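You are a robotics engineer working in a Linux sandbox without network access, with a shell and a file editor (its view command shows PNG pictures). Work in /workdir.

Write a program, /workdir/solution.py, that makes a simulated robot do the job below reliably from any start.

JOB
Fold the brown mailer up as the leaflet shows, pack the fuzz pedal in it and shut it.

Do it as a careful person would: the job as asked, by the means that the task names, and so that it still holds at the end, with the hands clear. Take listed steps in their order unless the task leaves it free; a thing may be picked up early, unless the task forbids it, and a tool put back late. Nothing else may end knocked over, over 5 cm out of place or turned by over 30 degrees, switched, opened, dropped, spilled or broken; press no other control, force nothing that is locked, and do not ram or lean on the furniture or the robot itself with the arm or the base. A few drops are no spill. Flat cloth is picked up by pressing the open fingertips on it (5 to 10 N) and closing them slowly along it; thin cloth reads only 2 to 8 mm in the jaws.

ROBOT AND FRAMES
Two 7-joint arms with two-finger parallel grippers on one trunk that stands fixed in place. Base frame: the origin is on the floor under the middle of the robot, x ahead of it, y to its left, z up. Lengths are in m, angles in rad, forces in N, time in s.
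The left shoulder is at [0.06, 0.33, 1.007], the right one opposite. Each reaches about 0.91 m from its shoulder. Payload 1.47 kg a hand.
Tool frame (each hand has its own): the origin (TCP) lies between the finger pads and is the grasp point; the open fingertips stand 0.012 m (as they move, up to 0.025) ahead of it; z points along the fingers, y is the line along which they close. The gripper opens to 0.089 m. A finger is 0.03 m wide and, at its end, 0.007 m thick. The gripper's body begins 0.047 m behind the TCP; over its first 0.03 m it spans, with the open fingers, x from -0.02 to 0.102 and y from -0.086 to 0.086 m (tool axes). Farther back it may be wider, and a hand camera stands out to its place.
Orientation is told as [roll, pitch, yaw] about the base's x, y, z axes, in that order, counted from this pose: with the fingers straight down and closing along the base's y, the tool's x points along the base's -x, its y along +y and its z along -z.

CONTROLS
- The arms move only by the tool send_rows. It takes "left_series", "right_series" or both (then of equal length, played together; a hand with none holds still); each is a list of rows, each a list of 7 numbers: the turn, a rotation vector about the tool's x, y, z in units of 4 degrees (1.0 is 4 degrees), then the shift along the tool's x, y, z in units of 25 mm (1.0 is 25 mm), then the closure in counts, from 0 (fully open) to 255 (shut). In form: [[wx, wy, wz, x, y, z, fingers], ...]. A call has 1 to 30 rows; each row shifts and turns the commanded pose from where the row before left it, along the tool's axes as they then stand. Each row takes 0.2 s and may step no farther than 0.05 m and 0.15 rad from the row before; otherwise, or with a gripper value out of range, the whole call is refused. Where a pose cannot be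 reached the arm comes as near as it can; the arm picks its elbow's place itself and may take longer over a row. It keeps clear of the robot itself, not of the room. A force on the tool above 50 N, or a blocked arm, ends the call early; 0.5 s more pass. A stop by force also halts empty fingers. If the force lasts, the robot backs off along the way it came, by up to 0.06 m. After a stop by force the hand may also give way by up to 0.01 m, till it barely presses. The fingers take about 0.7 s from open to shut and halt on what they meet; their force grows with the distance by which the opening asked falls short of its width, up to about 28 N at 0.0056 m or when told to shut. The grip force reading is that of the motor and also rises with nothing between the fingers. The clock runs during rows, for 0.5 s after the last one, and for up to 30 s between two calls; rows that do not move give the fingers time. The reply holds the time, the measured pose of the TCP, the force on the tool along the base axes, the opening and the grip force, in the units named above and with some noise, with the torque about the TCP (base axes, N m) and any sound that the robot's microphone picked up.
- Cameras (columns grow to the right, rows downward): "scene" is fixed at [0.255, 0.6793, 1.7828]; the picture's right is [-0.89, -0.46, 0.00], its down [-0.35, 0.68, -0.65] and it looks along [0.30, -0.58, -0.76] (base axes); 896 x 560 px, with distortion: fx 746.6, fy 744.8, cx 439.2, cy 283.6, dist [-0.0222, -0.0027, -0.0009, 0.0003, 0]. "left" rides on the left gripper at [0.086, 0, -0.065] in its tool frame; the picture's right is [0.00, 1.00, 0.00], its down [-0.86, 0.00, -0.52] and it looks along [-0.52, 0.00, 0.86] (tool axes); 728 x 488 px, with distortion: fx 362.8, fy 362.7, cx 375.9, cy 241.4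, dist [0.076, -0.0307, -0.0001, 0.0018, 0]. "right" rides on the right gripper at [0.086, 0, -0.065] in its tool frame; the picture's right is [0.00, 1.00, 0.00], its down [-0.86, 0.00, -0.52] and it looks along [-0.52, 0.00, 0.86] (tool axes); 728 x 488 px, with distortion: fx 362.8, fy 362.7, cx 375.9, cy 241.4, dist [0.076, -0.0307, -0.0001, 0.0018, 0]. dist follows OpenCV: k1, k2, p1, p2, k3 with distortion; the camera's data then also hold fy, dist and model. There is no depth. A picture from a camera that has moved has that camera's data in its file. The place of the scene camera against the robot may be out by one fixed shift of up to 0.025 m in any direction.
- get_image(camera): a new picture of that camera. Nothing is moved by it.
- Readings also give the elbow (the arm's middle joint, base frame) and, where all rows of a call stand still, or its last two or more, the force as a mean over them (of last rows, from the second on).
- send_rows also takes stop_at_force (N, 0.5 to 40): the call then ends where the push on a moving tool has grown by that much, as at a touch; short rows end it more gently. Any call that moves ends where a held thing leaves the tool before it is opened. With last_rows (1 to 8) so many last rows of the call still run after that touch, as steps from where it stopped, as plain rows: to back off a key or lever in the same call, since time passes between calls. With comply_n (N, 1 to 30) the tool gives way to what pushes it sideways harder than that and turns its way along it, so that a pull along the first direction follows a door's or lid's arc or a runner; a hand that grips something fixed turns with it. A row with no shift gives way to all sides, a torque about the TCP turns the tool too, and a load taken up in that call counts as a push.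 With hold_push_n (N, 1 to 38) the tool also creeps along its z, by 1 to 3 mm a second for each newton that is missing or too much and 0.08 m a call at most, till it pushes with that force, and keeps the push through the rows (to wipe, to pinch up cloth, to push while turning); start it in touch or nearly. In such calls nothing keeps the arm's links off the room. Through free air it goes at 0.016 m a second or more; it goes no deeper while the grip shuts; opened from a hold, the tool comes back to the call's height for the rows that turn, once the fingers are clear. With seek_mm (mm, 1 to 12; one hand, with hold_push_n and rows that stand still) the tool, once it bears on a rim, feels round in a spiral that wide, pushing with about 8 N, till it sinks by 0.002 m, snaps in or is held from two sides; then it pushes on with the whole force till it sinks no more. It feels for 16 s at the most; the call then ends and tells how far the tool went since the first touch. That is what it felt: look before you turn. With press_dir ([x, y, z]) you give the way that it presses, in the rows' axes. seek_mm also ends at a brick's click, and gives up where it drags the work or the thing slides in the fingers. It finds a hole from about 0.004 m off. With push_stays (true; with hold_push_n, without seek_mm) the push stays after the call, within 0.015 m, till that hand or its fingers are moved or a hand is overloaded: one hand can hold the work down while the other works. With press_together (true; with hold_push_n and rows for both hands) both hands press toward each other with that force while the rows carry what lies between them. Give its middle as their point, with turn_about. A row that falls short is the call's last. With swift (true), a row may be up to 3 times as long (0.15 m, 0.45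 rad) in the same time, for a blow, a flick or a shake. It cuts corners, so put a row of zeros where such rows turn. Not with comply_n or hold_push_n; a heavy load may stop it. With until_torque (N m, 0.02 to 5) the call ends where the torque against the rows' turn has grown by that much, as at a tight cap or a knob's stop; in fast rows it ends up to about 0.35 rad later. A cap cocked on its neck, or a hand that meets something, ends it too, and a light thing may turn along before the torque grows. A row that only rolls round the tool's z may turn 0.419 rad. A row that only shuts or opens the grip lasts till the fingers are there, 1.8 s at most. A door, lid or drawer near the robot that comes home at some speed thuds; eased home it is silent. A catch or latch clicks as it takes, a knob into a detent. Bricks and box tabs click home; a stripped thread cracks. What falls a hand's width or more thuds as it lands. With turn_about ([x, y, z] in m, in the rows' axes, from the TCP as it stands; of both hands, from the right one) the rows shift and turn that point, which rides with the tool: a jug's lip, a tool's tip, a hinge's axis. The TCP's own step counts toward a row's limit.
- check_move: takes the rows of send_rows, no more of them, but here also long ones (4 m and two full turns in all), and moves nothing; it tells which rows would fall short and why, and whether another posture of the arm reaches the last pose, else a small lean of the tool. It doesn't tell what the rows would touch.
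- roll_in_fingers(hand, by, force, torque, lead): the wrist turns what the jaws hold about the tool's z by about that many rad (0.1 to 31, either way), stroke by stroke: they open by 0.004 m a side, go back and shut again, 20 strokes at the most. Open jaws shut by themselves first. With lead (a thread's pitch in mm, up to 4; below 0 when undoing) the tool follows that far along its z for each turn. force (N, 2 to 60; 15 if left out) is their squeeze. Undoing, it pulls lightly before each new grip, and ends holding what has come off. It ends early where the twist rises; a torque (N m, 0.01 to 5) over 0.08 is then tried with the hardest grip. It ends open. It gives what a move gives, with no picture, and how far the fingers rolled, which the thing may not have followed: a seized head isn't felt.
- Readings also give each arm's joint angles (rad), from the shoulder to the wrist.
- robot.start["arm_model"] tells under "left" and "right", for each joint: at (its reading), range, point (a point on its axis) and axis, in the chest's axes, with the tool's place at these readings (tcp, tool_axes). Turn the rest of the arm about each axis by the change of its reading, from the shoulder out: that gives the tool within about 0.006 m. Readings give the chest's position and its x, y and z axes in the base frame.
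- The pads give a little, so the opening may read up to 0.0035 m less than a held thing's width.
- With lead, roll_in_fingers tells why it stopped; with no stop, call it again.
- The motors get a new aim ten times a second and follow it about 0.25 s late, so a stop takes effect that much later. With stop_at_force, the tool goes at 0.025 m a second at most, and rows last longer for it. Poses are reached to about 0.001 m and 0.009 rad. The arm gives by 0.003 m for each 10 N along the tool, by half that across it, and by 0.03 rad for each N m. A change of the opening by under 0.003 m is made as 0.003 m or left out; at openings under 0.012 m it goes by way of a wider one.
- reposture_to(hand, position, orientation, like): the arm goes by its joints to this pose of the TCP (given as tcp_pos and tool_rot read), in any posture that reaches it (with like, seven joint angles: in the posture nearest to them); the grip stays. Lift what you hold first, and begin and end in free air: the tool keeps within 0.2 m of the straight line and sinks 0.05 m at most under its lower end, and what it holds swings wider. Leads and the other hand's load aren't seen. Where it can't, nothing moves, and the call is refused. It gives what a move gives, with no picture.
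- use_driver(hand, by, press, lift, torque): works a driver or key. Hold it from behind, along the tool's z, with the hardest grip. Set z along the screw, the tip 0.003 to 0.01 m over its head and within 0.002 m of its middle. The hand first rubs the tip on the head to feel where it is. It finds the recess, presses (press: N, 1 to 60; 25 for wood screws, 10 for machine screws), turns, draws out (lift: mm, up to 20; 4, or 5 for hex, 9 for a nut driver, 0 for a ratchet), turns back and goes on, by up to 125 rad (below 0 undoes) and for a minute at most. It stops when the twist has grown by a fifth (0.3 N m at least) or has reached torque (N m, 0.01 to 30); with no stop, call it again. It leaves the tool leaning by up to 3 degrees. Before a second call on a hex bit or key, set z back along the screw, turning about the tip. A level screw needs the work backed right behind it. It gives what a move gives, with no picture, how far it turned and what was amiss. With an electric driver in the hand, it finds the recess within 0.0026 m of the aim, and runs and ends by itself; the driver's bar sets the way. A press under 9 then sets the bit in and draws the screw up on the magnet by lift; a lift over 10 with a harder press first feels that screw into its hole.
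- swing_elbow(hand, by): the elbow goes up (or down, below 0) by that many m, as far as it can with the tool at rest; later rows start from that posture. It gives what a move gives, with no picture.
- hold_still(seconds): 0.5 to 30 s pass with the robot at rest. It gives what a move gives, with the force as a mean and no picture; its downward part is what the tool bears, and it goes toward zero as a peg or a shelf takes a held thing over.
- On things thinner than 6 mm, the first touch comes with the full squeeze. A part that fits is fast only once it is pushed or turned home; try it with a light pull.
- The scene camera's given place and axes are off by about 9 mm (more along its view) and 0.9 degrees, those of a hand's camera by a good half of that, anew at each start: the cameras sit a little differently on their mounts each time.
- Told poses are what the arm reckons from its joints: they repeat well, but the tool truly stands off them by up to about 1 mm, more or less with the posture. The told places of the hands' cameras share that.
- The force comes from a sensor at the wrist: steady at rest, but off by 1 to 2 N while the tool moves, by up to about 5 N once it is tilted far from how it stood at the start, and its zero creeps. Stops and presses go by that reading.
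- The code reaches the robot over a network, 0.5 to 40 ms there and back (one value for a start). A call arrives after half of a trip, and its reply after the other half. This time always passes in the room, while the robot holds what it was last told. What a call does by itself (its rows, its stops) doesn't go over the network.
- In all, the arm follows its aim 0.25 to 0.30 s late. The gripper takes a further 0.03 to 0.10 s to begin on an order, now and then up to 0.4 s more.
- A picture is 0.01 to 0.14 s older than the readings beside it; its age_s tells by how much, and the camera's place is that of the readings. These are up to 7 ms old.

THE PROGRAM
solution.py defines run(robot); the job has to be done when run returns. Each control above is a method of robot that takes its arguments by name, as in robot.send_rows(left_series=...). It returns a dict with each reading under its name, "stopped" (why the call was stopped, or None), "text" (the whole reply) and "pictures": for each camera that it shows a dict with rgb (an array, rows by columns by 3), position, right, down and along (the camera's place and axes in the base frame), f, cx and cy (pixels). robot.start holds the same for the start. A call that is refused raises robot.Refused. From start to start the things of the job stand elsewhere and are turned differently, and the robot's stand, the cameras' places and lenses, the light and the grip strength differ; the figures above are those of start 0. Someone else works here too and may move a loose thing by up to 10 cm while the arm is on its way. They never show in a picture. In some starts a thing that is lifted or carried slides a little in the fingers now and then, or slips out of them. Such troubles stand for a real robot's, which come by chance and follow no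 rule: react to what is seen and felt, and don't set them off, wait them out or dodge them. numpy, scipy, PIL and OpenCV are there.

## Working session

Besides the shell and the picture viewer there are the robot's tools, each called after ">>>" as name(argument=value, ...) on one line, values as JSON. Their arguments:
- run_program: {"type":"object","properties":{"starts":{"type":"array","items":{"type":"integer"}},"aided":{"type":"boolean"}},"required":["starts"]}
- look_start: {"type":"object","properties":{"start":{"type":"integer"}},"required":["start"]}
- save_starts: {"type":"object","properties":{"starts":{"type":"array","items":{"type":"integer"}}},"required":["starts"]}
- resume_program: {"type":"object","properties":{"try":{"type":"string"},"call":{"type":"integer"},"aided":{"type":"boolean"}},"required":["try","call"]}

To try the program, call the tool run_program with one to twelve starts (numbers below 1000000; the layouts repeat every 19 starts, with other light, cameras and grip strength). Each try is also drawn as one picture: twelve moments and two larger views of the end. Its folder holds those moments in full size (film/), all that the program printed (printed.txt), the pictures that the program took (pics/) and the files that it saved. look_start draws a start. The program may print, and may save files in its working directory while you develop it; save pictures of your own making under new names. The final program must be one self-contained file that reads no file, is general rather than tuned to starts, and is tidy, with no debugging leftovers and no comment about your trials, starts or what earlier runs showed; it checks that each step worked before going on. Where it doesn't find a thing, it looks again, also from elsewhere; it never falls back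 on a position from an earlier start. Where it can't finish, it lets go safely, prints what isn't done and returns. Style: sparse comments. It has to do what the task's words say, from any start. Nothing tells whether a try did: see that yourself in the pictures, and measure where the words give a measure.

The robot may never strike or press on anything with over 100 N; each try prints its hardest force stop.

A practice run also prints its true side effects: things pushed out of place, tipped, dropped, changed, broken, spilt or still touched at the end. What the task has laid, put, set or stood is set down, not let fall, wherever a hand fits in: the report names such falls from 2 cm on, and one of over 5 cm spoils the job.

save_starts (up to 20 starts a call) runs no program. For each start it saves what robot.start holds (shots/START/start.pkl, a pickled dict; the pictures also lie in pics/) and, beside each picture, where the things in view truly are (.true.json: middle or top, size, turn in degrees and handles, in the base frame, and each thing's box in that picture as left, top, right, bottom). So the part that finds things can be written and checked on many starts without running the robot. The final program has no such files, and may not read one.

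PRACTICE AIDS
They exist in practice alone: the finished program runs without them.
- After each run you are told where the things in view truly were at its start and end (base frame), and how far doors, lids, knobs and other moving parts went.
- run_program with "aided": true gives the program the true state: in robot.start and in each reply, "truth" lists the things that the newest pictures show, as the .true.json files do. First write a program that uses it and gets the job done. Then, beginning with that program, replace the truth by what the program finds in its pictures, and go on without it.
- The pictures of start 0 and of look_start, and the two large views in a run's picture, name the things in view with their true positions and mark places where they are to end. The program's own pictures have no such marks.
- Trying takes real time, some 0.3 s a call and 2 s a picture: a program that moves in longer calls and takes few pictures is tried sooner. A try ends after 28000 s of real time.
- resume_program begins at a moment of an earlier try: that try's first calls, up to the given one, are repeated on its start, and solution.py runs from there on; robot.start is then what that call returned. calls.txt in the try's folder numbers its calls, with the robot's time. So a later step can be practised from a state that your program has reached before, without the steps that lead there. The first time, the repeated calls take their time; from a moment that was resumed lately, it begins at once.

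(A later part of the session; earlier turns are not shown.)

```bash
cd /workdir; cat src/a_base.py
```

```text
import re

import cv2
import numpy as np
from scipy.optimize import least_squares
from scipy.spatial import cKDTree
from scipy.spatial.transform import Rotation

X, Y, Z = np.eye(3)
DOWN = np.diag([-1.0, 1.0, -1.0])
LEFT, RIGHT = -1, 1
HAND = {LEFT: 'left', RIGHT: 'right'}
OPEN = 88.9
POSTURES = ((1.45, -0.4, -0.9, 2.1, -0.3, 1.3), (1.8, -0.65, -1.1, 2.05, -0.6, 1.45), (2.05, -1.0, -1.1, 2.0, -0.85, 1.7),
            (2.3, -1.4, -0.95, 1.95, -1.1, 2.05), (0.3, -0.2, 0.05, 2.1, 0, 1.3), (-0.8, -0.45, 1.0, 2.05, 0.4, 1.35),
            (-0.6, 0.8, 1.6, 1.6, 2.4, -1.5), (-0.4, 1.1, 1.6, 1.6, 2.0, -1.5))
AMPLE = 0.5


class Trouble(Exception):
    pass


def vec(*a):
    return np.array(a, float)


def norm(v):
    return float(np.linalg.norm(v))


def unit(v):
    return np.asarray(v, float) / norm(v)


def sin(a):
    return np.sin(np.radians(a))


def cos(a):
    return np.cos(np.radians(a))


def wrap(a):
    return (a + 180) % 360 - 180


def spin(v):
    a = norm(v) + 1e-12
    K = np.array([[0, -v[2], v[1]], [v[2], 0, -v[0]], [-v[1], v[0], 0]]) / a
    return np.eye(3) + np.sin(a) * K + (1 - np.cos(a)) * K @ K


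def turn(axis, a):
    return spin(np.asarray(axis, float) * np.radians(a))


def rotvec(R):
    return Rotation.from_matrix(R).as_rotvec()


def axes(z, x):
    z = unit(z)
    x = unit(x - z * (x @ z))
    return np.column_stack([x, np.cross(z, x), z])


def lean(du, dv, camera):
    """Tool axes for a hand that leans by du, dv degrees from upright, its camera on the given side."""
    return axes(-vec(sin(du) / cos(du), sin(dv) / cos(dv), 1), camera)


def upright(R):
    k = np.cross(R[:, 2], -Z)
    return spin(k / (norm(k) + 1e-12) * np.arccos(np.clip(-R[2, 2], -1, 1))) @ R


def ahead(width):
    """How far the fingertips stand ahead of the TCP at this opening, in mm."""
    return np.sqrt(55.0 ** 2 - (width / 2 - 9.0) ** 2) - 29.74


def backed(pose, mm):
    return pose[0] - pose[1][:, 2] * mm / 1000, pose[1], pose[2]


def raised(pose, mm):
    return pose[0] + Z * mm / 1000, pose[1], pose[2]


def plane(xs, ys, z):
    return np.stack(np.broadcast_arrays(xs[:, None], ys[None], z), -1)


class Frame:
    """A frame in the base frame. Places in it are in mm."""

    def __init__(self, origin, R):
        self.origin, self.R = np.asarray(origin, float), R

    @property
    def yaw(self):
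        return float(np.degrees(np.arctan2(self.R[1, 0], self.R[0, 0])))

    def at(self, p):
        return self.origin + np.asarray(p, float) @ self.R.T / 1000

    def local(self, p):
        return (np.asarray(p, float) - self.origin) @ self.R * 1000

    def moved(self, shift, R=np.eye(3), about=(0, 0, 0)):
        return Frame(self.at(np.add(shift, about) - R @ about), self.R @ R)

    def toward(self, other, share):
        return Frame(self.origin + share * (other.origin - self.origin), self.R @ turn(Z, share * wrap(other.yaw - self.yaw)))

    def tool(self, tip, R, width=0):
        R = self.R @ R
        return self.at(tip) - R[:, 2] * ahead(width) / 1000, R, width


def between(start, way, speed, rate):
    """The pose after each row of a move from the start through the poses of the way."""
    path = []
    for (p0, R0, width0), (p, R, width) in zip([start, *way], way):
        rv = rotvec(R0.T @ R)
        n = int(max(norm(p - p0) / speed, norm(rv) / rate) / 0.2 - 1e-6) + 1
        path += [(p0 + (p - p0) * t, R0 @ spin(rv * t), width0 + (width - width0) * t) for t in np.arange(1, n + 1) / n]
    return path


def twist(R0, R):
    """The part of the turn from R0 to R that is about the tool's z, in degrees."""
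    quat = Rotation.from_matrix(R0.T @ R).as_quat()
    return wrap(np.degrees(2 * np.arctan2(quat[2], quat[3])))


class Arm:
    """Foretells the joints' angles. In a move they take the shortest way, so the elbow's place depends on its start."""

    def __init__(self, model, chest):
        self.at, self.range = np.array(model['at']), np.array(model['range'])
        self.point = np.array(model['point']) + chest
        self.axis = np.array([unit(a) for a in model['axis']])
        self.tcp = np.array(model['tcp']) + chest
        self.R = Rotation.from_matrix(np.array(model['tool_axes']).T).as_matrix()
        self.shoulder = self.point[0]

    def forward(self, q):
        R, t, points, dirs = np.eye(3), np.zeros(3), [], []
        for axis, point, angle in zip(self.axis, self.point, q - self.at):
            points.append(R @ point + t)
            dirs.append(R @ axis)
            step = spin(axis * angle)
            t, R = t + R @ (point - step @ point), R @ step
        return R @ self.tcp + t, R @ self.R, np.array(points), np.array(dirs)

    def follow(self, q, pose, steps=6):
        """Joint angles near q for the pose, and the elbow's place, or None if the pose is out of reach."""
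        q = np.array(q, float)
        for _ in range(steps):
            p, R, points, dirs = self.forward(q)
            error = np.r_[pose[0] - p, 0.3 * rotvec(pose[1] @ R.T)]
            if norm(error) < 0.0005:
                return q, points[3] if q[3] > 0.52 else None
            J = np.vstack([np.cross(dirs, p - points).T, 0.3 * dirs.T])
            step = J.T @ np.linalg.solve(J @ J.T + 1e-4 * np.eye(6), error)
            q += step * min(1, 0.3 / np.abs(step).max())
        return q, None

    def track(self, q, start, way):
        """The joints' angles along the way, and how much room the elbow keeps. That is below 0 if it falls short."""
        angles, room = [q], AMPLE
        for pose in between(start, way, 0.3, 1.5):
            q, elbow = self.follow(q, pose, 9)
            if elbow is None:
                return np.array(angles), -1
            angles.append(q)
            _, inward, sunk = (self.shoulder - elbow) * (0, np.sign(self.shoulder[1]), 1)
            room = min(room, q[3] - 0.5, 3 * (0.23 - inward), 4 * (0.1 - sunk))
        return np.array(angles), room

    def merit(self, angles, room):
        """The least room in rad, also to the joints' limits; somewhat less where shoulder or wrist pass straight."""
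        straight = np.maximum(0, 0.25 - np.abs(angles[:, [1, 5]]).min(0)).sum()
        return min(room, (angles - self.range[:, 0]).min(), (self.range[:, 1] - angles).min()) - 0.3 * straight

    def postures(self, start, way):
        """Postures for the start, which has the fingers down, each with its merit for the way."""
        found = []
        for seed in POSTURES:
            q = np.r_[seed, 0]
            for _ in range(2):
                _, R, _, dirs = self.forward(q)
                q[6] += np.radians(twist(R, start[1])) * (dirs[6] @ R[:, 2])
                q = self.follow(q, start, 20)[0]
            angles, room = self.track(q, start, [start, *way])
            for twin in (angles, angles * (1, -1, 1, 1, 1, 1, 1) + (np.pi, 0, np.pi, 0, 0, 0, 0)):
                twin = twin - 2 * np.pi * np.round(twin[0] / (2 * np.pi))
                found.append((self.merit(twin, room) - 0.1 * (q[5] < 0), twin[0]))
        return found


class Bot:
    """Moves the hands through poses (TCP, tool axes, opening in mm)."""

    def __init__(self, robot):
        self.robot, self.state = robot, robot.start
        chest = np.array(self.state['chest position'])
        self.arm = {s: Arm(self.state['arm_model'][h], chest) for s, h in HAND.items()}
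        self.aim = {s: self.pose(s) for s in HAND}
        self.clicks = 0

    def read(self, side, name):
        return np.array(self.state[f'{HAND[side]}_{name}'])

    def width(self, side):
        return 1000 * float(self.read(side, 'grip_width'))

    def pose(self, side):
        R = Rotation.from_euler('xyz', self.read(side, 'tool_rot')).as_matrix() @ DOWN
        return self.read(side, 'tcp_pos'), R, self.width(side)

    def tip(self, side):
        p, R, width = self.pose(side)
        return p + R[:, 2] * ahead(width) / 1000

    def rows(self, side, path):
        rows = []
        for (p0, R0, _), (p, R, width) in zip([self.aim[side], *path], path):
            rows.append(np.r_[np.degrees(rotvec(R0.T @ R)) / 4, (p - p0) @ R0 / 0.025,
                              np.clip(255 * (1 - width / OPEN), 0, 255)].tolist())
        return {HAND[side] + '_series': rows}

    def move(self, side, *way, speed=0.2, rate=0.65, rest=0, touch=None, carrying=False):
        """Returns whether a touch, if one was asked for, ended the move."""
        path = between(self.aim[side], way, speed, rate)
        path += path[-1:] * rest
        while path:
            part, options = path[:30], {'stop_at_force': touch} if touch else {}
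            self.state = self.robot.send_rows(**self.rows(side, part), **options)
            self.clicks += 'click' in self.state['text']
            stopped = self.state['stopped'] or ('out of reach' if 'short by' in self.state['text'] else '')
            if not stopped:
                self.aim[side], path = part[-1], path[30:]
                continue
            row = re.search(r'in row (\d+)', stopped)
            done = int(row[1]) if row else len(part)
            self.aim[side] = (*self.pose(side)[:2], part[done - 1][2])
            if 'left the tool' in stopped and not carrying:
                path = between(self.aim[side], path[done:] or part[-1:], 0.24, 0.74)
            elif touch and 'as much as was asked' in stopped:
                return True
            else:
                raise Trouble(f'the {HAND[side]} hand was stopped: {stopped}')
        return False

    def grip(self, side, width):
        p, R, now = self.aim[side]
        self.move(side, (p, R, width), rest=2 + int(abs(width - now) / 25))

    def above(self, side, pose):
        """The pose in free air from which the hand comes down to this one."""
        p, R, width = pose
        shoulder = self.arm[side].shoulder
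        out = (p - shoulder) * (1, 1, 0)
        return shoulder + out * min(1, 0.56 / norm(out)) + Z * max(0.02, p[2] - shoulder[2]), upright(R), width

    def reposture(self, side, pose, like):
        start = self.aim[side]
        if start[0][2] < self.arm[side].shoulder[2]:
            try:
                self.move(side, (self.above(side, start)[0], *start[1:]), rest=1)
            except Trouble:
                if self.aim[side][0][2] < self.arm[side].shoulder[2] - 0.09:
                    raise
        self.state = self.robot.reposture_to(hand=HAND[side], position=pose[0].tolist(), like=np.array(like).tolist(),
                                             orientation=Rotation.from_matrix(pose[1] @ DOWN).as_euler('xyz').tolist())
        self.aim[side] = (*self.pose(side)[:2], start[2])

    def possible(self, side, way):
        some = [way[i] for i in np.unique(np.linspace(0, len(way) - 1, 30).round().astype(int))]
        return 'short' not in self.robot.check_move(**self.rows(side, some))['text']

    def routes(self, side, goal, then):
        """Ways to the goal, with the room that they leave the joints in the poses to follow:
        with the wrist turning one way or the other, and from above in a new posture."""
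        arm, (p0, R0, _), (p, R, width) = self.arm[side], self.aim[side], goal
        short, routes = twist(R0, R), []
        for a in (short, short - np.copysign(360, short)):
            tilt, n = rotvec(R @ turn(Z, -a) @ R0.T), int(abs(a) / 45) + 1
            way = [(p0 + (p - p0) * t, spin(tilt * t) @ R0 @ turn(Z, a * t), width) for t in np.arange(1, n + 1) / n]
            routes.append((arm.merit(*arm.track(self.read(side, 'joint angles'), self.aim[side], way + then)) + 0.1, None, way))
            if routes[-1][0] > AMPLE - 0.05:
                yield routes.pop()[1:]
        routes += [(merit, q, [goal]) for merit, q in arm.postures(self.above(side, goal), [goal, *then])]
        yield from [route[1:] for route in sorted(routes, key=lambda r: -r[0]) if route[0] > -0.6][:6]

    def approach(self, side, goal, *way, then=(), rest=0):
        """Goes to the goal and on along the way, in a posture that also suits the poses to follow.
        Returns whether there was one."""
        then, moved = [*way, *then], False
        for posture, first in self.routes(side, goal, then):
            if posture is not None:
                try:
                    moved = True
                    self.reposture(side, self.above(side, goal), posture)
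                except self.robot.Refused:
                    continue
            elif moved:
                continue
            if self.possible(side, first + then):
                self.move(side, *first, *way, rest=rest)
                return True
        return False

    def travel(self, side, *way, **how):
        if not self.approach(side, *way, **how):
            raise Trouble(f'the {HAND[side]} hand has no way to its work')

    def stand(self, side, position, turned):
        """Goes there in an easy posture, fingers down, the camera turned inward and round by so many degrees."""
        pose = vec(*position), turn(Z, -side * turned) @ DOWN, OPEN
        self.reposture(side, pose, [*POSTURES[0], np.radians(turned - 150)])
```

```bash
cd /workdir; sed -n 1,380p src/d_job.py
```

```text
FINGER = np.array([(x, s * np.interp(d, [0, 2, 9, 12], [4.5, 6, 6, 12]), -d)
                   for d in range(46) for x in (-15, 15) for s in (-1, 1)])


def behind(hinge, out, up, length, angle, R, lap):
    """Place of the shut fingertips where they bear on the back of a flap that stands at this angle."""
    along, back = out * cos(angle) + up * sin(angle), out * sin(angle) - up * cos(angle)
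    z, finger = R[:, 2], FINGER @ R.T
    if z @ back > 0:
        away = unit(np.cross(np.cross(along, back), z))
        away *= np.sign(away @ (back + along))
        return hinge + length * along + lap * z + 1.5 * back - away * (finger[FINGER[:, 2] == -round(lap)] @ away).min()
    over = finger @ along <= lap
    return hinge + (length - lap) * along + back * (1.5 - (finger[over] @ back).min())


def upward(angle):
    """Direction of the lid, or of its tuck flap, at this angle forward from upright."""
    return vec(0, -sin(angle), cos(angle))


LID_HINGE = vec(0, 44, 56.5)
GRIP_SLIDING, GRIP_TURNING = 0.83, 0.52


class Work:
    """The looks and moves that the steps of the job share."""

    def __init__(self, robot):
        self.bot, self.eyes = Bot(robot), Eyes(robot)
        self.troubles = Trouble, robot.Refused
        self.fold = self.eyes.state
        self.pinned = self.holder = self.carrier = None
        self.held, self.wall, self.packed = None, 0, False

    @property
    def box(self):
        return frame_of(self.eyes.state)

    def place(self, x, y, yaw=-90):
        return Frame((x, y, self.box.origin[2]), turn(Z, yaw))

    @property
    def middle(self):
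        return (self.eyes.mat[0][1] + self.eyes.mat[1][1]) / 2

    @property
    def edge_place(self):
        """Where the front wall overhangs the table, so that a finger gets under it."""
        x = np.clip(0.42, self.eyes.edge + 0.055, self.eyes.edge + 0.076)
        return self.place(x, np.clip(0.02, self.middle - 0.09, self.middle + 0.015))

    @property
    def inner_place(self):
        return self.place(max(0.44, self.eyes.edge + 0.1), np.clip(0.02, self.middle - 0.05, self.middle + 0.015))

    def home(self, side, turned=180):
        self.bot.stand(side, (0.43, -0.36 * side, 1.05), turned)

    def shot(self, side, pose, *then):
        """A picture from this pose, in a list that is empty if the hand can't get there."""
        return [self.eyes.shoot(side)] if self.bot.approach(side, pose, then=then, rest=2) else []

    def survey(self):
        eyes = self.eyes
        for x, y in ((0.38, 0.08), (0.42, 0.2), (0.42, -0.05), (0.48, 0.08)):
            for side in (LEFT, RIGHT) if y > 0 else (RIGHT, LEFT):
                self.bot.stand(side, (x, y - 0.16 * side, 1.15), 0)
                self.bot.grip(side, OPEN)
            shots = [eyes.shoot(side) for side in HAND]
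            if eyes.find_mailer(shots, radius=0.3) and eyes.find_mat(shots) and eyes.find_pedal(shots):
                return
        raise Trouble("the mailer, the pedal or the table's edge is not to be seen")

    def overlook(self, side):
        """Looks at the flat blank from high up, and at the pedal if that is in view."""
        R, shots = upright(self.bot.aim[side][1]), []
        for shift in (0, 0.08, -0.08):
            centre = self.box.at((0, 30, 0)) + shift * Y
            pose = vec(min(centre[0], 0.5), centre[1], centre[2] + 0.32) + 0.07 * R[:, 0], R, OPEN
            shots += self.shot(side, self.bot.above(side, pose))
            if shots and self.eyes.find_mailer(shots):
                self.eyes.find_pedal(shots)
                return
        raise Trouble('the blank is not to be seen')

    def see(self, side, doubt=None):
        """Looks at the mailer from two places, and from higher up if those don't do."""
        if upright(self.bot.aim[side][1])[:, 0] @ self.box.R[:, 1] < -0.9:
            camera, tips = -Y, [(50, 0, 235), (150, -10, 235), (130, -20, 310), (40, 10, 310)]
        else:
            camera, tips = side * X, [(70, 70, 235), (90, -40, 235), (110, -20, 310), (90, 80, 310)]
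        poses = [self.box.tool((u * side, v, z), lean(0, 0, camera), 70) for u, v, z in tips]
        shots, found = [], False
        for pose in poses:
            shots += self.shot(side, pose, poses[1], self.parked(side, pose[1]))
            found = len(shots) > 1 and self.eyes.find_mailer(shots, doubt or {})
            if found:
                break
        self.bot.move(side, self.parked(side, *self.bot.aim[side][1:]))
        if not found:
            raise Trouble('the mailer is not to be seen')
        return shots

    def parked(self, side, R, width=0):
        return self.box.at((200 * side, 10, 195)), upright(R), width

    def reach(self, side, pose, back=50, via=(), then=()):
        self.bot.travel(side, self.parked(side, *pose[1:]), *via, backed(pose, back),
                        then=[pose, *then, self.parked(side, *[pose, *then][-1][1:])])
        if back and self.bot.move(side, pose, speed=0.025, touch=8):
            raise Trouble(f'something is in the way of the {HAND[side]} hand')

    def withdraw(self, side, back=50, via=()):
        pose = backed(self.bot.aim[side], back)
        self.bot.move(side, pose, speed=0.1)
        self.bot.move(side, *via, self.parked(side, pose[1], pose[2]))

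    def press(self, side, u, v, R, deep=8):
        z = 3 - (FINGER @ R.T)[:, 2].min()
        self.bot.move(side, self.box.tool((u, v, z + 12), R), speed=0.1)
        self.bot.move(side, self.box.tool((u, v, z - deep), R), speed=0.04, rest=2)

    def let_up(self, side):
        self.bot.move(side, raised(self.bot.aim[side], 25), speed=0.06)
        self.withdraw(side, 70)

    def pin(self, side, u, v, R):
        """The hand presses the blank on the table there."""
        if self.pinned != (side, u, v):
            self.release()
            self.reach(side, self.box.tool((u, v, 60), R), back=0, then=[self.box.tool((u, v, 0), R)])
            self.pinned = side, u, v
            self.press(side, u, v, R)

    def wall_pose(self, side, width=0, box=None):
        height = 41 if self.packed else 28
        tip = vec(30 * side, -44 - height * cos(self.wall), 1.5 + height * sin(self.wall))
        return (box or self.held).tool(tip, turn(X, 90 - self.wall) @ lean(25 * side, 0, side * X), width)

    def hold(self, side):
        """The hand on this side takes the box by its front wall, and draws it to its place on the mat."""
        if self.holder:
            self.release()
        self.see(side)
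        self.held, self.wall = self.box, self.fold['front']
        self.reach(side, self.wall_pose(side, 16 if self.packed else 34), back=70, then=[self.wall_pose(side, box=self.inner_place)])
        self.bot.move(side, self.wall_pose(side), speed=0.02, rest=4)
        if not 0.8 < self.bot.width(side) < 5:
            raise Trouble('the front wall is not in the fingers')
        self.release()
        self.holder, goal = side, self.inner_place
        if norm(goal.origin - self.held.origin) > 0.012 or abs(wrap(goal.yaw - self.held.yaw)) > 4:
            self.held = goal
            self.bot.move(side, self.wall_pose(side), speed=0.06, rate=0.3)
            self.fold.update(x=goal.origin[0], y=goal.origin[1], yaw=goal.yaw)

    def begin(self, side):
        """The other hand holds the box, and this one has a look at it."""
        if self.holder != -side:
            self.hold(-side)
            self.see(side)

    def release(self):
        pinned, holder, self.pinned, self.holder = self.pinned, self.holder, None, None
        if pinned:
            self.let_up(pinned[0])
        if holder:
            self.bot.grip(holder, 12 if self.packed else 24)
            self.withdraw(holder, 70)

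    def let_go(self):
        """Gets both hands free and clear, whatever they were doing."""
        for side in sorted(HAND, key=lambda s: s == (self.holder or self.pinned and self.pinned[0])):
            try:
                self.bot.aim[side] = (*self.bot.pose(side)[:2], self.bot.aim[side][2])
                if side == self.carrier and self.bot.width(side) > 15:
                    self.bot.move(side, raised(self.bot.aim[side], -100), speed=0.02, touch=3)
                if 0.8 < self.bot.width(side) < 48:
                    self.bot.grip(side, self.bot.width(side) + 12)
                if self.box.local(self.bot.tip(side))[2] < 160:
                    self.withdraw(side, 70)
                self.home(side)
            except self.troubles as trouble:
                print('While letting go:', trouble)
        self.pinned = self.holder = self.carrier = None


class Pedal(Work):
    """Picks the pedal up and sets it down."""

    def in_box(self, point):
        return self.fold['front'] > 80 and (np.abs(self.box.local(point)[:2]) < (70, 44)).all()

    def seek_pedal(self, side):
        (front, _), (back, _) = self.eyes.mat
        self.home(side, 0)
        for y in (self.eyes.pedal.origin[1], self.middle - 0.1, self.middle + 0.1):
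            if self.eyes.find_pedal(self.shot(side, (vec(0.65 * front + 0.35 * back, y, 1.1), DOWN, OPEN))):
                return
        raise Trouble('the pedal is not to be seen')

    def grasp(self, side, pedal, pitch, roll=0, width=43):
        """The hand on the pedal, its camera at the far end, leaning toward the shoulder by these angles."""
        out = pedal.origin - (0.06, -0.33 * side, 0)
        if pedal.R[:, 0] @ turn(Z, -20 * side * (not pitch)) @ out < 0:
            pedal = pedal.moved((0, 0, 0), turn(Z, 180))
        R = turn(X, np.copysign(roll, out @ pedal.R[:, 1])) @ lean(-pitch, 0, X)
        return pedal.tool((0, 0, max(9, 2 + 15 * sin(pitch) + (width / 2 + 4) * sin(roll))), R, width)

    def pick(self, side, onward):
        """Lifts the pedal, as upright as the hand can reach it and the poses onward. Gives the hand's pitch and roll."""
        bot = self.bot
        for _ in range(5):
            pedal = self.eyes.pedal
            width = 56 if self.in_box(pedal.origin) else 76
            for pitch, roll in ((0, 0), (14, 0), (28, 0), (0, 10), (20, 10), (32, 12), (0, 18), (20, 18), (32, 18)):
                grasp = self.grasp(side, pedal, pitch, roll, width)
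                if bot.approach(side, backed(grasp, 170), backed(grasp, 110), then=[grasp, *onward(pitch, roll)], rest=2):
                    break
            else:
                raise Trouble('the pedal is out of reach')
            if not self.eyes.find_pedal([self.eyes.shoot(side)]):
                self.seek_pedal(side)
            elif norm(self.eyes.pedal.origin - pedal.origin) < 0.015 and abs(wrap(2 * (self.eyes.pedal.yaw - pedal.yaw))) < 16:
                break
            else:
                bot.move(side, backed(grasp, 170))
        else:
            raise Trouble("the pedal doesn't stay in its place")
        seen = self.grasp(side, self.eyes.pedal, pitch, roll, width)
        grasp = seen if seen[1][:, 0] @ grasp[1][:, 0] > 0 else (seen[0], *grasp[1:])
        bot.move(side, backed(grasp, 35), speed=0.08)
        if bot.move(side, grasp, speed=0.025, touch=5):
            raise Trouble('a finger has landed on something beside the pedal')
        narrow = raised(grasp, -(width - 46) / 2 * sin(roll))[0] - grasp[1][:, 2] * (ahead(46) - ahead(width)) / 1000
        bot.move(side, (narrow, grasp[1], 46), speed=0.01, rest=1)
        self.carrier = side
        bot.grip(side, 0)
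        self.carry(side, raised(bot.aim[side], 15), speed=0.04)
        return pitch, roll

    def carry(self, side, *way, **how):
        touched = self.bot.move(side, *[(p, R, 0) for p, R, _ in way], carrying=True, **{'speed': 0.1, **how})
        if not 16 < self.bot.width(side) < 47:
            raise Trouble('the pedal is not in the fingers')
        return touched

    def set_down(self, side, pose):
        self.carry(side, raised(pose, 12), speed=0.06)
        self.carry(side, raised(pose, -8), speed=0.01, touch=3)
        self.bot.grip(side, self.bot.width(side) + 10)
        self.carrier = None
        self.bot.move(side, backed(self.bot.aim[side], 110), speed=0.08, rest=2)

    def move_pedal(self, side, spot, pitch):
        pose = self.grasp(side, spot, pitch)
        self.carry(side, raised(pose, 15))
        self.set_down(side, pose)
        self.eyes.pedal = spot
        self.eyes.find_pedal([self.eyes.shoot(side)])
        self.bot.move(side, backed(self.bot.aim[side], 70))


class Job(Pedal):
    def route(self):
        """The places through which the blank is slid. Wide turns are made at the middle of the mat's front."""
        box, goal = self.box, self.edge_place
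        angle = wrap(goal.yaw - box.yaw)
        if abs(angle) < 40:
            return [goal]
        yaws = box.yaw + np.linspace(0, angle - np.copysign(15, angle), int(abs(angle) / 60) + 2)
        stops = [self.place(self.eyes.edge + 0.125, self.middle + 0.03, yaw).moved((0, -31, 0)) for yaw in yaws]
        return stops[norm(stops[0].origin - box.origin) < 0.045:] + [goal]

    def room(self):
        """Tells for a place of the pedal how many mm it has to spare beside the blank's way and the hands."""
        blank = np.concatenate([t * rims[0] + (1 - t) * rims[0].mean(0) for *_, rims in PANELS.values() for t in (1, 0.5)])
        stops = [self.box, *self.route()]
        taken = [a.toward(b, t).at(1.05 * blank) for a, b in zip(stops, stops[1:]) for t in np.linspace(0.2, 1, 9)]
        for u, v in ((330, 100), (150, 140)):
            taken.append(self.inner_place.at(plane(np.arange(-u, u + 1, 10), np.arange(-100, v + 1, 10), 0).reshape(-1, 3)))
        now, later = cKDTree(self.box.at(blank)), cKDTree(np.concatenate(taken))

        def spare(pedal):
            rim = pedal.at(PEDAL[:len(PEDAL) // 2:2])
            return min(1000 * now.query(rim)[0].min() - 5, 1000 * later.query(rim)[0].min() - 12)
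        return spare

    def clear_way(self, spare):
        (_, right), (back, left) = self.eyes.mat
        side = RIGHT if self.eyes.pedal.origin[1] < self.middle + 0.05 else LEFT

        def merit(spot):
            out = (spot.origin - (0.06, -0.33 * side, 0))[:2]
            return np.interp(spare(spot), [-200, 6, 25], [-800, 6, 25]) - 1000 * max(0, norm(out - 0.1 * spot.R[:2, 0]) - 0.68) - 100 * max(0.66, norm(out))

        spots = [self.place(x, y, yaw) for x in np.arange(back - 0.04, back - 0.2, -0.015)
                 for y in np.arange(right + 0.03, left - 0.025, 0.015) for yaw in (-60, -30, 0, 30, 60)]
        spot = max(spots, key=merit)
        self.home(-side)
        self.home(side)
        pitch, _ = self.pick(side, lambda pitch, _: [backed(self.grasp(side, spot, pitch), mm) for mm in (0, 180)])
        self.move_pedal(side, spot, pitch)
        self.overlook(side)

    def slide(self, goal):
        """One stroke with the open fingertips. They slip on the card, so they go farther than it is to go.
        It only turns with them while it slides, so a short stroke is drawn out by small circles."""
        bot, box = self.bot, self.box
        shift, angle = box.local(goal.origin) * (1, 1, 0), wrap(goal.yaw - box.yaw)
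        part = min(1, 150 / (norm(shift) + 1), 66 / (abs(angle) + 0.1))
        shift, angle = shift * part, angle * part
        spot = vec(0, 25, 0) - 0.3 * shift * (1, 0.8, 0)
        spot[1] = max(spot[1], 10)
        shift = shift + turn(Z, angle) @ spot - spot
        side = LEFT if box.at(spot + shift / 2)[1] > 0.02 else RIGHT
        table = self.place(*box.at(spot)[:2])
        end, twist = table.local(box.at(spot + shift / GRIP_SLIDING)), angle / GRIP_TURNING
        circles = max(0, round(abs(twist) / 30 - norm(end) / 100 + 0.3))

        def pose(t, z):
            circling = turn(Z, np.sign(twist) * 360 * circles * t) @ X * 15 * (circles and 0 < t < 1)
            return table.tool(end * t + circling + z * Z, turn(Z, twist * (t - 0.5)) @ lean(0, 0, Y), OPEN)

        if abs(bot.aim[-side][0][1]) < 0.33:
            self.home(-side)
        bot.travel(side, pose(0, 150), pose(0, 18), then=[pose(0.5, 0), pose(1, 0)])
        touched = bot.move(side, pose(0, -12), speed=0.01, touch=4)
        card = table.local(bot.tip(side))[2]
        if not touched or card > 14:
            raise Trouble('the fingertips have not met the blank')
        self.eyes.state['z'] += (card - 3) / 1000
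        bot.move(side, pose(0, card - 4.5), speed=0.02, rest=1)
        bot.move(side, *[pose(t, card - 4.5) for t in np.linspace(0, 1, 8 * circles + 3)[1:]], speed=0.08, rest=1)
        bot.move(side, pose(1, card + 12), speed=0.04)
        bot.move(side, pose(1, 150))
        self.overlook(side)

    def in_place(self, slack=1):
        miss, angle = self.edge_place.local(self.box.origin), wrap(self.edge_place.yaw - self.box.yaw)
        return abs(miss[0]) < 15 * slack and abs(miss[1]) < 5 * slack and abs(angle) < 4 * slack

    def square_up(self, slack):
        moves = 0
        for _ in range(14):
            spare = self.room()
            if spare(self.eyes.pedal) < -10 * moves and not self.in_place(2):
                self.clear_way(spare)
                moves += 1
            elif self.in_place(slack):
                return
            else:
                self.slide(self.route()[0])
        raise Trouble("the blank won't come to the table's edge")

    def lay_out(self):
        """Slides the blank to the table's edge, lid away from the robot, and gauges the cameras on it."""
        self.survey()
        self.square_up(3)
        if not self.eyes.calibrated:
            shots = []
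            for side in HAND:
                self.home(-side)
                self.home(side, 90)
                for camera in (-side * X, Y, side * X):
                    shots += self.shot(side, self.box.tool(vec(0, 30, 255) + 50 * camera, lean(0, 0, camera), OPEN))
            self.eyes.calibrate(shots)
            self.eyes.find_pedal(shots)
        if not self.eyes.calibrated:
            raise Trouble("the cameras' views of the blank don't agree")
        self.square_up(1)
        self.home(LEFT)
        self.home(RIGHT, 270)

    def crease_back(self, side):
        """The front is lifted from the table's edge while the back wall is held down, so the lid ends raised."""
        if not self.in_place(1.4):
```

```bash
cd /workdir; sed -n 380,720p src/d_job.py
```

```text
        if not self.in_place(1.4):
            self.lay_out()
        self.pin(-side, -30, 78, lean(-35, 18, Y))
        self.see(side)
        if not self.in_place(1.4):
            raise Trouble('the blank has been moved')
        bot, box, R, pressing = self.bot, self.box, lean(0, -self.slant, X), lean(20, 0, X)

        def pose(a):
            return box.tool(behind(vec(0, 44, 1.5), -Y, Z, 143.5, a, R, 16), R)

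        up = [pose(a) for a in range(0, 91, 5)]
        over = [box.tool((0, -115, 90), lean(0, -20, X)), box.tool((20, -100, 150), lean(10, -5, X)), box.tool((70, -10, 150), pressing)]
        self.reach(side, pose(-3), back=45, via=[box.tool((20, -70, 130), lean(0, -10, X))], then=up + over)
        bot.move(side, *up, speed=0.1, rest=2)
        bot.move(side, *map(pose, range(85, 29, -5)), speed=0.15)
        bot.move(side, *over)
        self.release()
        bot.move(side, box.tool((45, 18, 60), pressing))
        self.press(side, 45, 18, pressing, deep=4)
        self.pin(-side, -45, 20, lean(-40, 0, -Y))
        self.let_up(side)

    @property
    def slant(self):
        """How far the hand that gets under the front wall may lean back and stay clear of the robot's body."""
        return np.interp(self.box.origin[0], [0.365, 0.39], [22, 30])

    def fold_front(self, side):
        self.pin(-side, -45, 20, lean(-40, 0, -Y))
        bot, box, start = self.bot, self.box, round(self.fold['front'])

        def pose(a):
            R = lean(np.interp(a, [80, 110], [0, 10]), np.interp(a, [0, 20, 80, 110], [-self.slant, -30, -30, -25]), X)
            return box.tool(behind(vec(15, -44, 1.5), -Y, Z, 55.5, a, R, 14), R)

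        up = [pose(a) for a in [*range(start - 5, 146, 5), 150]]
        self.reach(side, pose(start - 10), back=45, via=[box.tool((35, -70, 130), lean(0, -10, X))], then=up)
        bot.move(side, *up, speed=0.06, rest=2)
        bot.move(side, *map(pose, range(145, 59, -10)), speed=0.1)
        self.withdraw(side, 20, via=[box.tool((40, -80, 130), lean(10, -10, X))])

    def fold_back(self, side):
        self.pin(-side, -120 * side, -5, lean(-40 * side, 0, -Y))
        self.see(side)
        bot, box, R, start = self.bot, self.box, lean(30 * side, 0, side * X), round(self.fold['back'])

        def pose(a):
            return box.tool(behind(vec(0, 44, 1.5), Y, Z, 186, a, R, 22), R)

        first, up = pose(start - 6), [pose(a) for a in [*range(start, 146, 5), 148]]
        clear = first[0] + 0.01 * box.R[:, 1], *first[1:]
        self.reach(side, first, back=0, via=[backed(clear, 60), clear], then=up)
        bot.move(side, *up, speed=0.1, rest=2)
        bot.move(side, *map(pose, range(140, 59, -10)), speed=0.15)
        self.withdraw(side, 60)

    def fold_ears(self, side):
        self.begin(side)
        box, R = self.box, lean(52 * side, 0, -Y)
        for end, wall in ((-1, 'front'), (1, 'back')):
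            hinge, out, inward = vec(72 * side, end * (44 + 15 * cos(self.fold[wall])), 15), side * X, -end * Y

            def pose(a):
                along, back = out * cos(a) + inward * sin(a), out * sin(a) - inward * cos(a)
                radius = np.interp(a, [30, 80], [34, 27])
                return box.tool(hinge + radius * along + back * (1.5 - (FINGER[:48] @ R.T @ back).min()), R)

            push = [pose(a) for a in range(-15, 151, 5)]
            self.reach(side, pose(-20), then=push)
            self.bot.move(side, *push, speed=0.06, rest=2)
            self.bot.move(side, *map(pose, range(150, 69, -10)), speed=0.1)
            self.withdraw(side, 60)

    def roll(self, side):
        """The holding hand tilts the box, a finger gets under the side flap and rolls it over the ears."""
        self.begin(side)
        bot, box, rolled = self.bot, self.box, self.fold['outer wall', -side] > 60
        far = 77 if rolled else 194
        lifted = self.held.moved((0, 0, 2), turn(Y, -side * np.degrees(np.arcsin(50 / (far + 194)))), (-side * far, 0, 0))

        def pose(a):
            R = lean(side * np.interp(a, [40, 90], [35, 20]), 0, -Y)
            return box.tool(behind(vec(75.5 * side, 0, 1.5), side * X, Z, 119, a, R, np.interp(a, [20, 60], [28, 20])), R)

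        def jaws(u, z, width):
            return box.tool(((u + width / 2) * side, -3, z), lean(0, -12, -Y), width)

        def top(z):
            return box.tool((72 * side, 0, z), lean(15 * side, -5, -Y))

        self.reach(side, box.tool((222 * side, 0, 14), lean(35 * side, 0, -Y)),
                   then=[pose(20), pose(60), pose(95), jaws(45, 88, 0), jaws(72, 22, 0), jaws(60, 72, 0), top(50)])
        bot.move(-side, self.wall_pose(-side, box=lifted), speed=0.05, rest=2)
        bot.move(side, pose(20), speed=0.08)
        bot.move(-side, self.wall_pose(-side), speed=0.04, rest=1)
        bot.move(side, *map(pose, range(25, 61, 5)), speed=0.08)
        self.wall = self.fold['front'] = 90
        bot.move(-side, self.wall_pose(-side), speed=0.03, rate=0.3)
        bot.move(side, *map(pose, range(65, 96, 5)), speed=0.08, rest=1)
        bot.move(side, box.tool((62 * side, -3, 100), lean(15 * side, -12, -Y)), jaws(45, 88, 0), speed=0.05)
        bot.move(side, *[jaws(45, 88, w) for w in range(5, 51, 5)], rest=2)
        bot.move(side, jaws(38, 72, 50), jaws(38, 57, 50), jaws(40, 45, 50), jaws(42, 35, 48), speed=0.03, rest=1)
        bot.move(side, jaws(48, 25, 38), jaws(56, 22, 26), jaws(62, 22, 16), jaws(72.5, 22, 0), speed=0.012, rest=4)
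        width = bot.width(side)
        bot.move(side, jaws(60, 22, 25), rest=3)
        bot.move(side, jaws(60, 72, 25), speed=0.1)
        if not 7 < width < 11.5:
            raise Trouble(f'the {HAND[side]} wall is not rolled over')
        for z in (56, 53, 50, 47):
            bot.move(side, top(72), speed=0.1, rest=3)
            bot.move(side, top(z), speed=0.02, rest=2)
            if bot.clicks > rolled:
                self.withdraw(side, 40)
                self.eyes.lock({**self.rolled(side), 'front': 90})
                return self.see(side)
        raise Trouble("the wall's tab has not clicked into its slot")

    def rolled(self, side):
        return {('outer wall', side): 90, ('wall top', side): 86, ('inner wall', side): 93}

    def square_back(self, side):
        """A finger comes in from the side, under the lid's wing, and pushes the back wall upright, where its ears hold it."""
        self.begin(side)
        box, R, start = self.box, lean(68 * side, 0, Z), round(min(self.fold['back'], 80))

        def pose(a):
            gap = 1.5 - (FINGER @ R.T @ vec(0, sin(a), -cos(a))).min()
            return box.tool((58 * side, 44 + (gap + 26.5 * cos(a)) / sin(a), 28), R)

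        push = [pose(a) for a in [*range(start - 5, 90, 5), 91]]
        self.reach(side, pose(start - 10), back=80, via=[box.tool((220 * side, 90, 120), R)], then=push)
        self.bot.move(side, *push, speed=0.02, rest=2)
        self.bot.move(side, pose(start - 5), speed=0.04)
        self.withdraw(side, 100)

    def open_lid(self, side):
        self.begin(side)
        box = self.box

        def pose(a):
            R = lean(20 * side, np.interp(a, [0, 60], [-15, -5]), -Y)
            length = np.interp(a, [20, 60], [131, 105])
            return box.tool(behind(LID_HINGE + 25 * side * X, -Y, Z, length, 90 + a, R, 20), R)

        push = [pose(a) for a in range(-20, 91, 5)]
        self.reach(side, pose(-25), back=30, then=push)
        self.bot.move(side, *push, speed=0.08, rest=2)
        self.bot.move(side, *map(pose, range(90, 29, -10)), speed=0.1)
        self.withdraw(side, 60)

    def pedal_inside(self):
        offset, angle = self.box.local(self.eyes.pedal.origin), wrap(2 * (self.eyes.pedal.yaw - self.box.yaw)) / 2
        return abs(offset[0]) < 20 and abs(offset[1]) + abs(angle) * 0.8 < 18

    def pack(self):
        """A pedal that the hand can only take at a slant is first set down beside the box."""
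        self.release()
        side = RIGHT if self.box.local(self.eyes.pedal.origin)[0] > -60 else LEFT

        def over(z, u=0):
            return self.box.tool((u * side, -2, z), lean(0, 0, side * X), 43)

        def beside(u, v, slanted):
            return self.box.moved((u * side, v, 0), turn(Z, (110 if slanted else 30) * side))

        def onward(pitch, roll):
            if self.in_box(self.eyes.pedal.origin):
                return []
            u, v, _ = self.box.local(self.eyes.pedal.origin)
            way = [raised(self.grasp(side, beside(*place, pitch or roll), pitch), 18) for place in ((max(u * side, 172), v), (165, 10))]
            return way if pitch or roll else [*way, over(30, 160), over(85, 160)]

        self.home(-side)
        self.home(side)
        for _ in range(3):
            pitch, roll = self.pick(side, onward)
            if onward(pitch, roll):
                self.carry(side, *onward(pitch, roll))
            if not pitch and not roll:
                break
            self.move_pedal(side, beside(155, 10, True), pitch)
        else:
            raise Trouble("the pedal can't be taken from above")
        self.carry(side, raised(self.bot.aim[side], 85 - self.box.local(self.bot.tip(side))[2]))
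        for _ in range(4):
            box = self.box
            self.carry(side, over(85), rest=2)
            if self.eyes.find_mailer([self.eyes.shoot(side)]) and norm(self.box.origin - box.origin) < 0.01:
                if not self.carry(side, over(78), over(24), speed=0.025, touch=5):
                    break
                self.carry(side, raised(self.bot.aim[side], 85 - self.box.local(self.bot.tip(side))[2]))
        else:
            self.carry(side, over(85, 160))
            raise Trouble("the pedal won't go into the box")
        self.set_down(side, over(12))
        self.bot.move(side, self.parked(side, *self.bot.aim[side][1:]))
        self.packed = self.eyes.find_pedal(self.see(side)) and self.pedal_inside()
        if not self.packed:
            raise Trouble("the pedal doesn't lie in the box")

    def fold_tuck(self, side):
        self.begin(side)
        bot, box, lid, start = self.bot, self.box, self.fold['lid'], round(self.fold['tuck'])

        def pose(a, width=0):
            along = upward(lid + a)
            return box.tool(LID_HINGE + 85 * upward(lid) + 27 * along + 44 * side * X, axes(-side * X, -along), width)

        self.reach(side, pose(start, 44), back=60, then=[pose(55), pose(105)])
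        bot.move(side, pose(start), speed=0.02, rest=4)
        bot.move(side, *map(pose, range(start + 5, 103, 5)), pose(105), rate=0.5, rest=2)
        bot.move(side, *map(pose, range(95, 54, -10)))
        bot.grip(side, 24)
        self.withdraw(side, 70)

    def fold_wing(self, side):
        """A fingertip pushes the wing up, then the jaws press it flat against the lid."""
        self.begin(side)
        bot, box, lid, out = self.bot, self.box, self.fold['lid'], side * X

        def place(give):
            along, inward = upward(lid + give), upward(lid + give + 90)
            return LID_HINGE + 64.5 * out + 36 * along, inward, axes(-sin(80) * out - cos(80) * along, along)

        def push(a):
            hinge, inward, R = place(np.interp(a, [0, 20, 50, 85], [0, 24, 24, 12]))
            back = out * sin(a) - inward * cos(a)
            edge = hinge + 28 * (out * cos(a) + inward * sin(a))
            return box.tool(edge + back * (1.5 - (FINGER[:48] @ R.T @ back).min()), R)

        def jaws(a, width=None):
            hinge, inward, R = place(np.interp(a, [85, 120], [12, 0]))
            front = 28 * sin(a) - 1.5 * cos(a)
            width = front + np.interp(a, [120, 150], [22, 1.5]) if width is None else width
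            return box.tool(hinge + (28 * cos(a) + 1.5 * sin(a) + 2) * out + (front - width / 2) * inward, R, width)

        self.reach(side, push(-25), back=40, then=[push(20), push(85), jaws(120), jaws(170)])
        bot.move(side, *map(push, range(-20, 86, 5)), speed=0.06)
        bot.move(side, *[jaws(85, w) for w in range(0, 50, 5)], jaws(85), rest=2)
        bot.move(side, *map(jaws, range(90, 171, 5)), speed=0.02, rest=2)
        bot.move(side, (*jaws(176)[:2], 0), speed=0.02, rest=4)
        bot.move(side, *map(jaws, range(160, 74, -10)), speed=0.04)
        self.withdraw(side, 50)

    def shut(self, side):
        """The rear finger brings the lid down, while the front one keeps the tuck flap bent in."""
        self.release()
        self.see(side)
        bot, hold = self.bot, lean(-14, 0, -X)
        self.reach(LEFT, self.box.tool((-82, -2, 75), hold, 56), then=[self.box.tool((-82, -2, 50), hold, 56)])
        bot.move(LEFT, self.box.tool((-82, -2, 50), hold, 56), speed=0.02, rest=2)
        box, start = self.box, min(round(self.fold['lid']), 45)

        def jaws(rear, across, width):
            R = turn(across, -12) @ axes(np.cross(X, across), X)
            return box.tool(rear + across * width / 2 + 25 * X - 15 * R[:, 0], R, width)

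        def pushing(lid, tilt, width):
            across = upward(90 + tilt)
            if lid < 10:
                return jaws(LID_HINGE + 85 * upward(lid) + 11 * upward(180 + tilt) - 1.5 * across, across, width)
            outer = upward(lid - 90)
            rear = LID_HINGE + np.interp(lid, [10, 45], [74, 63]) * upward(lid) + 1.5 * outer
            return jaws(rear + outer * max(0, 6 * across @ outer), across, width)

        def tucking(lid, tuck, radius):
            rear = LID_HINGE + 63 * upward(lid) + 1.5 * upward(lid - 90)
            front = LID_HINGE + 85 * upward(lid) + radius * upward(lid + tuck) + 1.5 * upward(lid + tuck - 90)
            return jaws(rear, unit(front - rear), norm(front - rear))

        self.reach(side, pushing(start - 10, 0, np.interp(start, [0, 35], [62, 86])), back=70,
                   then=[pushing(45, 0, 80), tucking(47, 30, 58), tucking(47, 116, 28), tucking(67, 116, 21), pushing(96, 0, 44)])
        bot.move(side, *[pushing(a, 0, np.interp(a, [0, 35], [62, 80])) for a in range(start, 46, 5)], speed=0.08)
        bot.move(side, tucking(47, 30, 60), tucking(47, 25, 50), speed=0.03, rest=2)
        bot.move(side, tucking(47, 30, 40), speed=0.02, rest=2)
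        bot.move(side, *[tucking(47, a, np.interp(a, [60, 116], [38, 28])) for a in range(48, 117, 4)], speed=0.02, rest=3)
        bot.move(side, *[tucking(a, 116, np.interp(a, [47, 67], [28, 21])) for a in range(49, 68, 2)], speed=0.02, rest=1)
        bot.move(side, pushing(68, 20, 44), speed=0.02, rest=2)
        bot.move(side, *[pushing(a, np.interp(a, [68, 85], [20, 0]), 44) for a in range(70, 97, 2)], speed=0.02, rest=3)
        bot.move(side, raised(bot.aim[side], 25), speed=0.02)
        self.withdraw(side, 50)
        self.let_up(LEFT)

    def attempt(self, what, step, side=None, changes=None):
        """Runs a step till it ends without trouble. The creases that it changes are looked at before it starts anew."""
        for again in range(3):
            try:
                if again and changes:
                    self.see(side, {name: self.fold[name] for name in ('front', 'back', 'lid')} | changes)
                return step(side) if side else step()
            except self.troubles as trouble:
                print(f'Could not yet {what}: {trouble}')
                self.let_go()
        raise Trouble(f'could not {what}')

    def crease(self, what, step, side, expected, slack):
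        """Runs a folding step till the pictures show its creases at their expected angles, less the slack."""
        def done():
            return all((self.fold[name] - angle) * np.sign(angle) > -slack for name, angle in expected.items())

        def checked(side):
            for _ in range(2):
                if not done():
                    before = {name: self.fold[name] for name in expected}
                    step(side)
                    self.fold.update(expected)
                    self.see(side, before)
            if not done():
                raise Trouble("the crease doesn't hold")

        self.attempt(what, checked, side, expected)

    def make_tray(self):
        self.crease('raise the lid', self.crease_back, RIGHT, {'back': 37}, 15)
        self.crease('fold up the front wall', self.fold_front, RIGHT, {'front': 74}, 12)
        near = LEFT if self.box.origin[1] > -0.02 else RIGHT
        self.crease('fold up the back wall', self.fold_back, near, {'back': 69}, 11)
        for side in (-near, near):
            ears = {('front ear', side): 76, ('back ear', side): 76}
            self.crease(f'fold in the {HAND[side]} ears', self.fold_ears, side, ears, 18)
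        for side in (near, -near):
            self.attempt(f'roll over the {HAND[side]} wall', self.roll, side, self.rolled(side))
        self.crease('square the back wall', self.square_back, -near, {'back': 90}, 7)
        self.eyes.lock({'back': 89.5})
        self.crease('bend back the lid', self.open_lid, -near, {'lid': -43}, 8)

    def close(self):
        self.crease('fold the tuck flap', self.fold_tuck, LEFT, {'tuck': 53}, 13)
        for side in (LEFT, RIGHT):
            self.crease(f'fold the {HAND[side]} wing of the lid', self.fold_wing, side, {('wing', side): 95}, 10)
        self.crease('shut the lid', self.shut, RIGHT, {'lid': 91, 'tuck': 90}, 6)

    def work(self):
        self.attempt("slide the blank to the table's edge", self.lay_out)
        self.make_tray()
        self.attempt('pack the pedal', self.pack)
        self.close()
```

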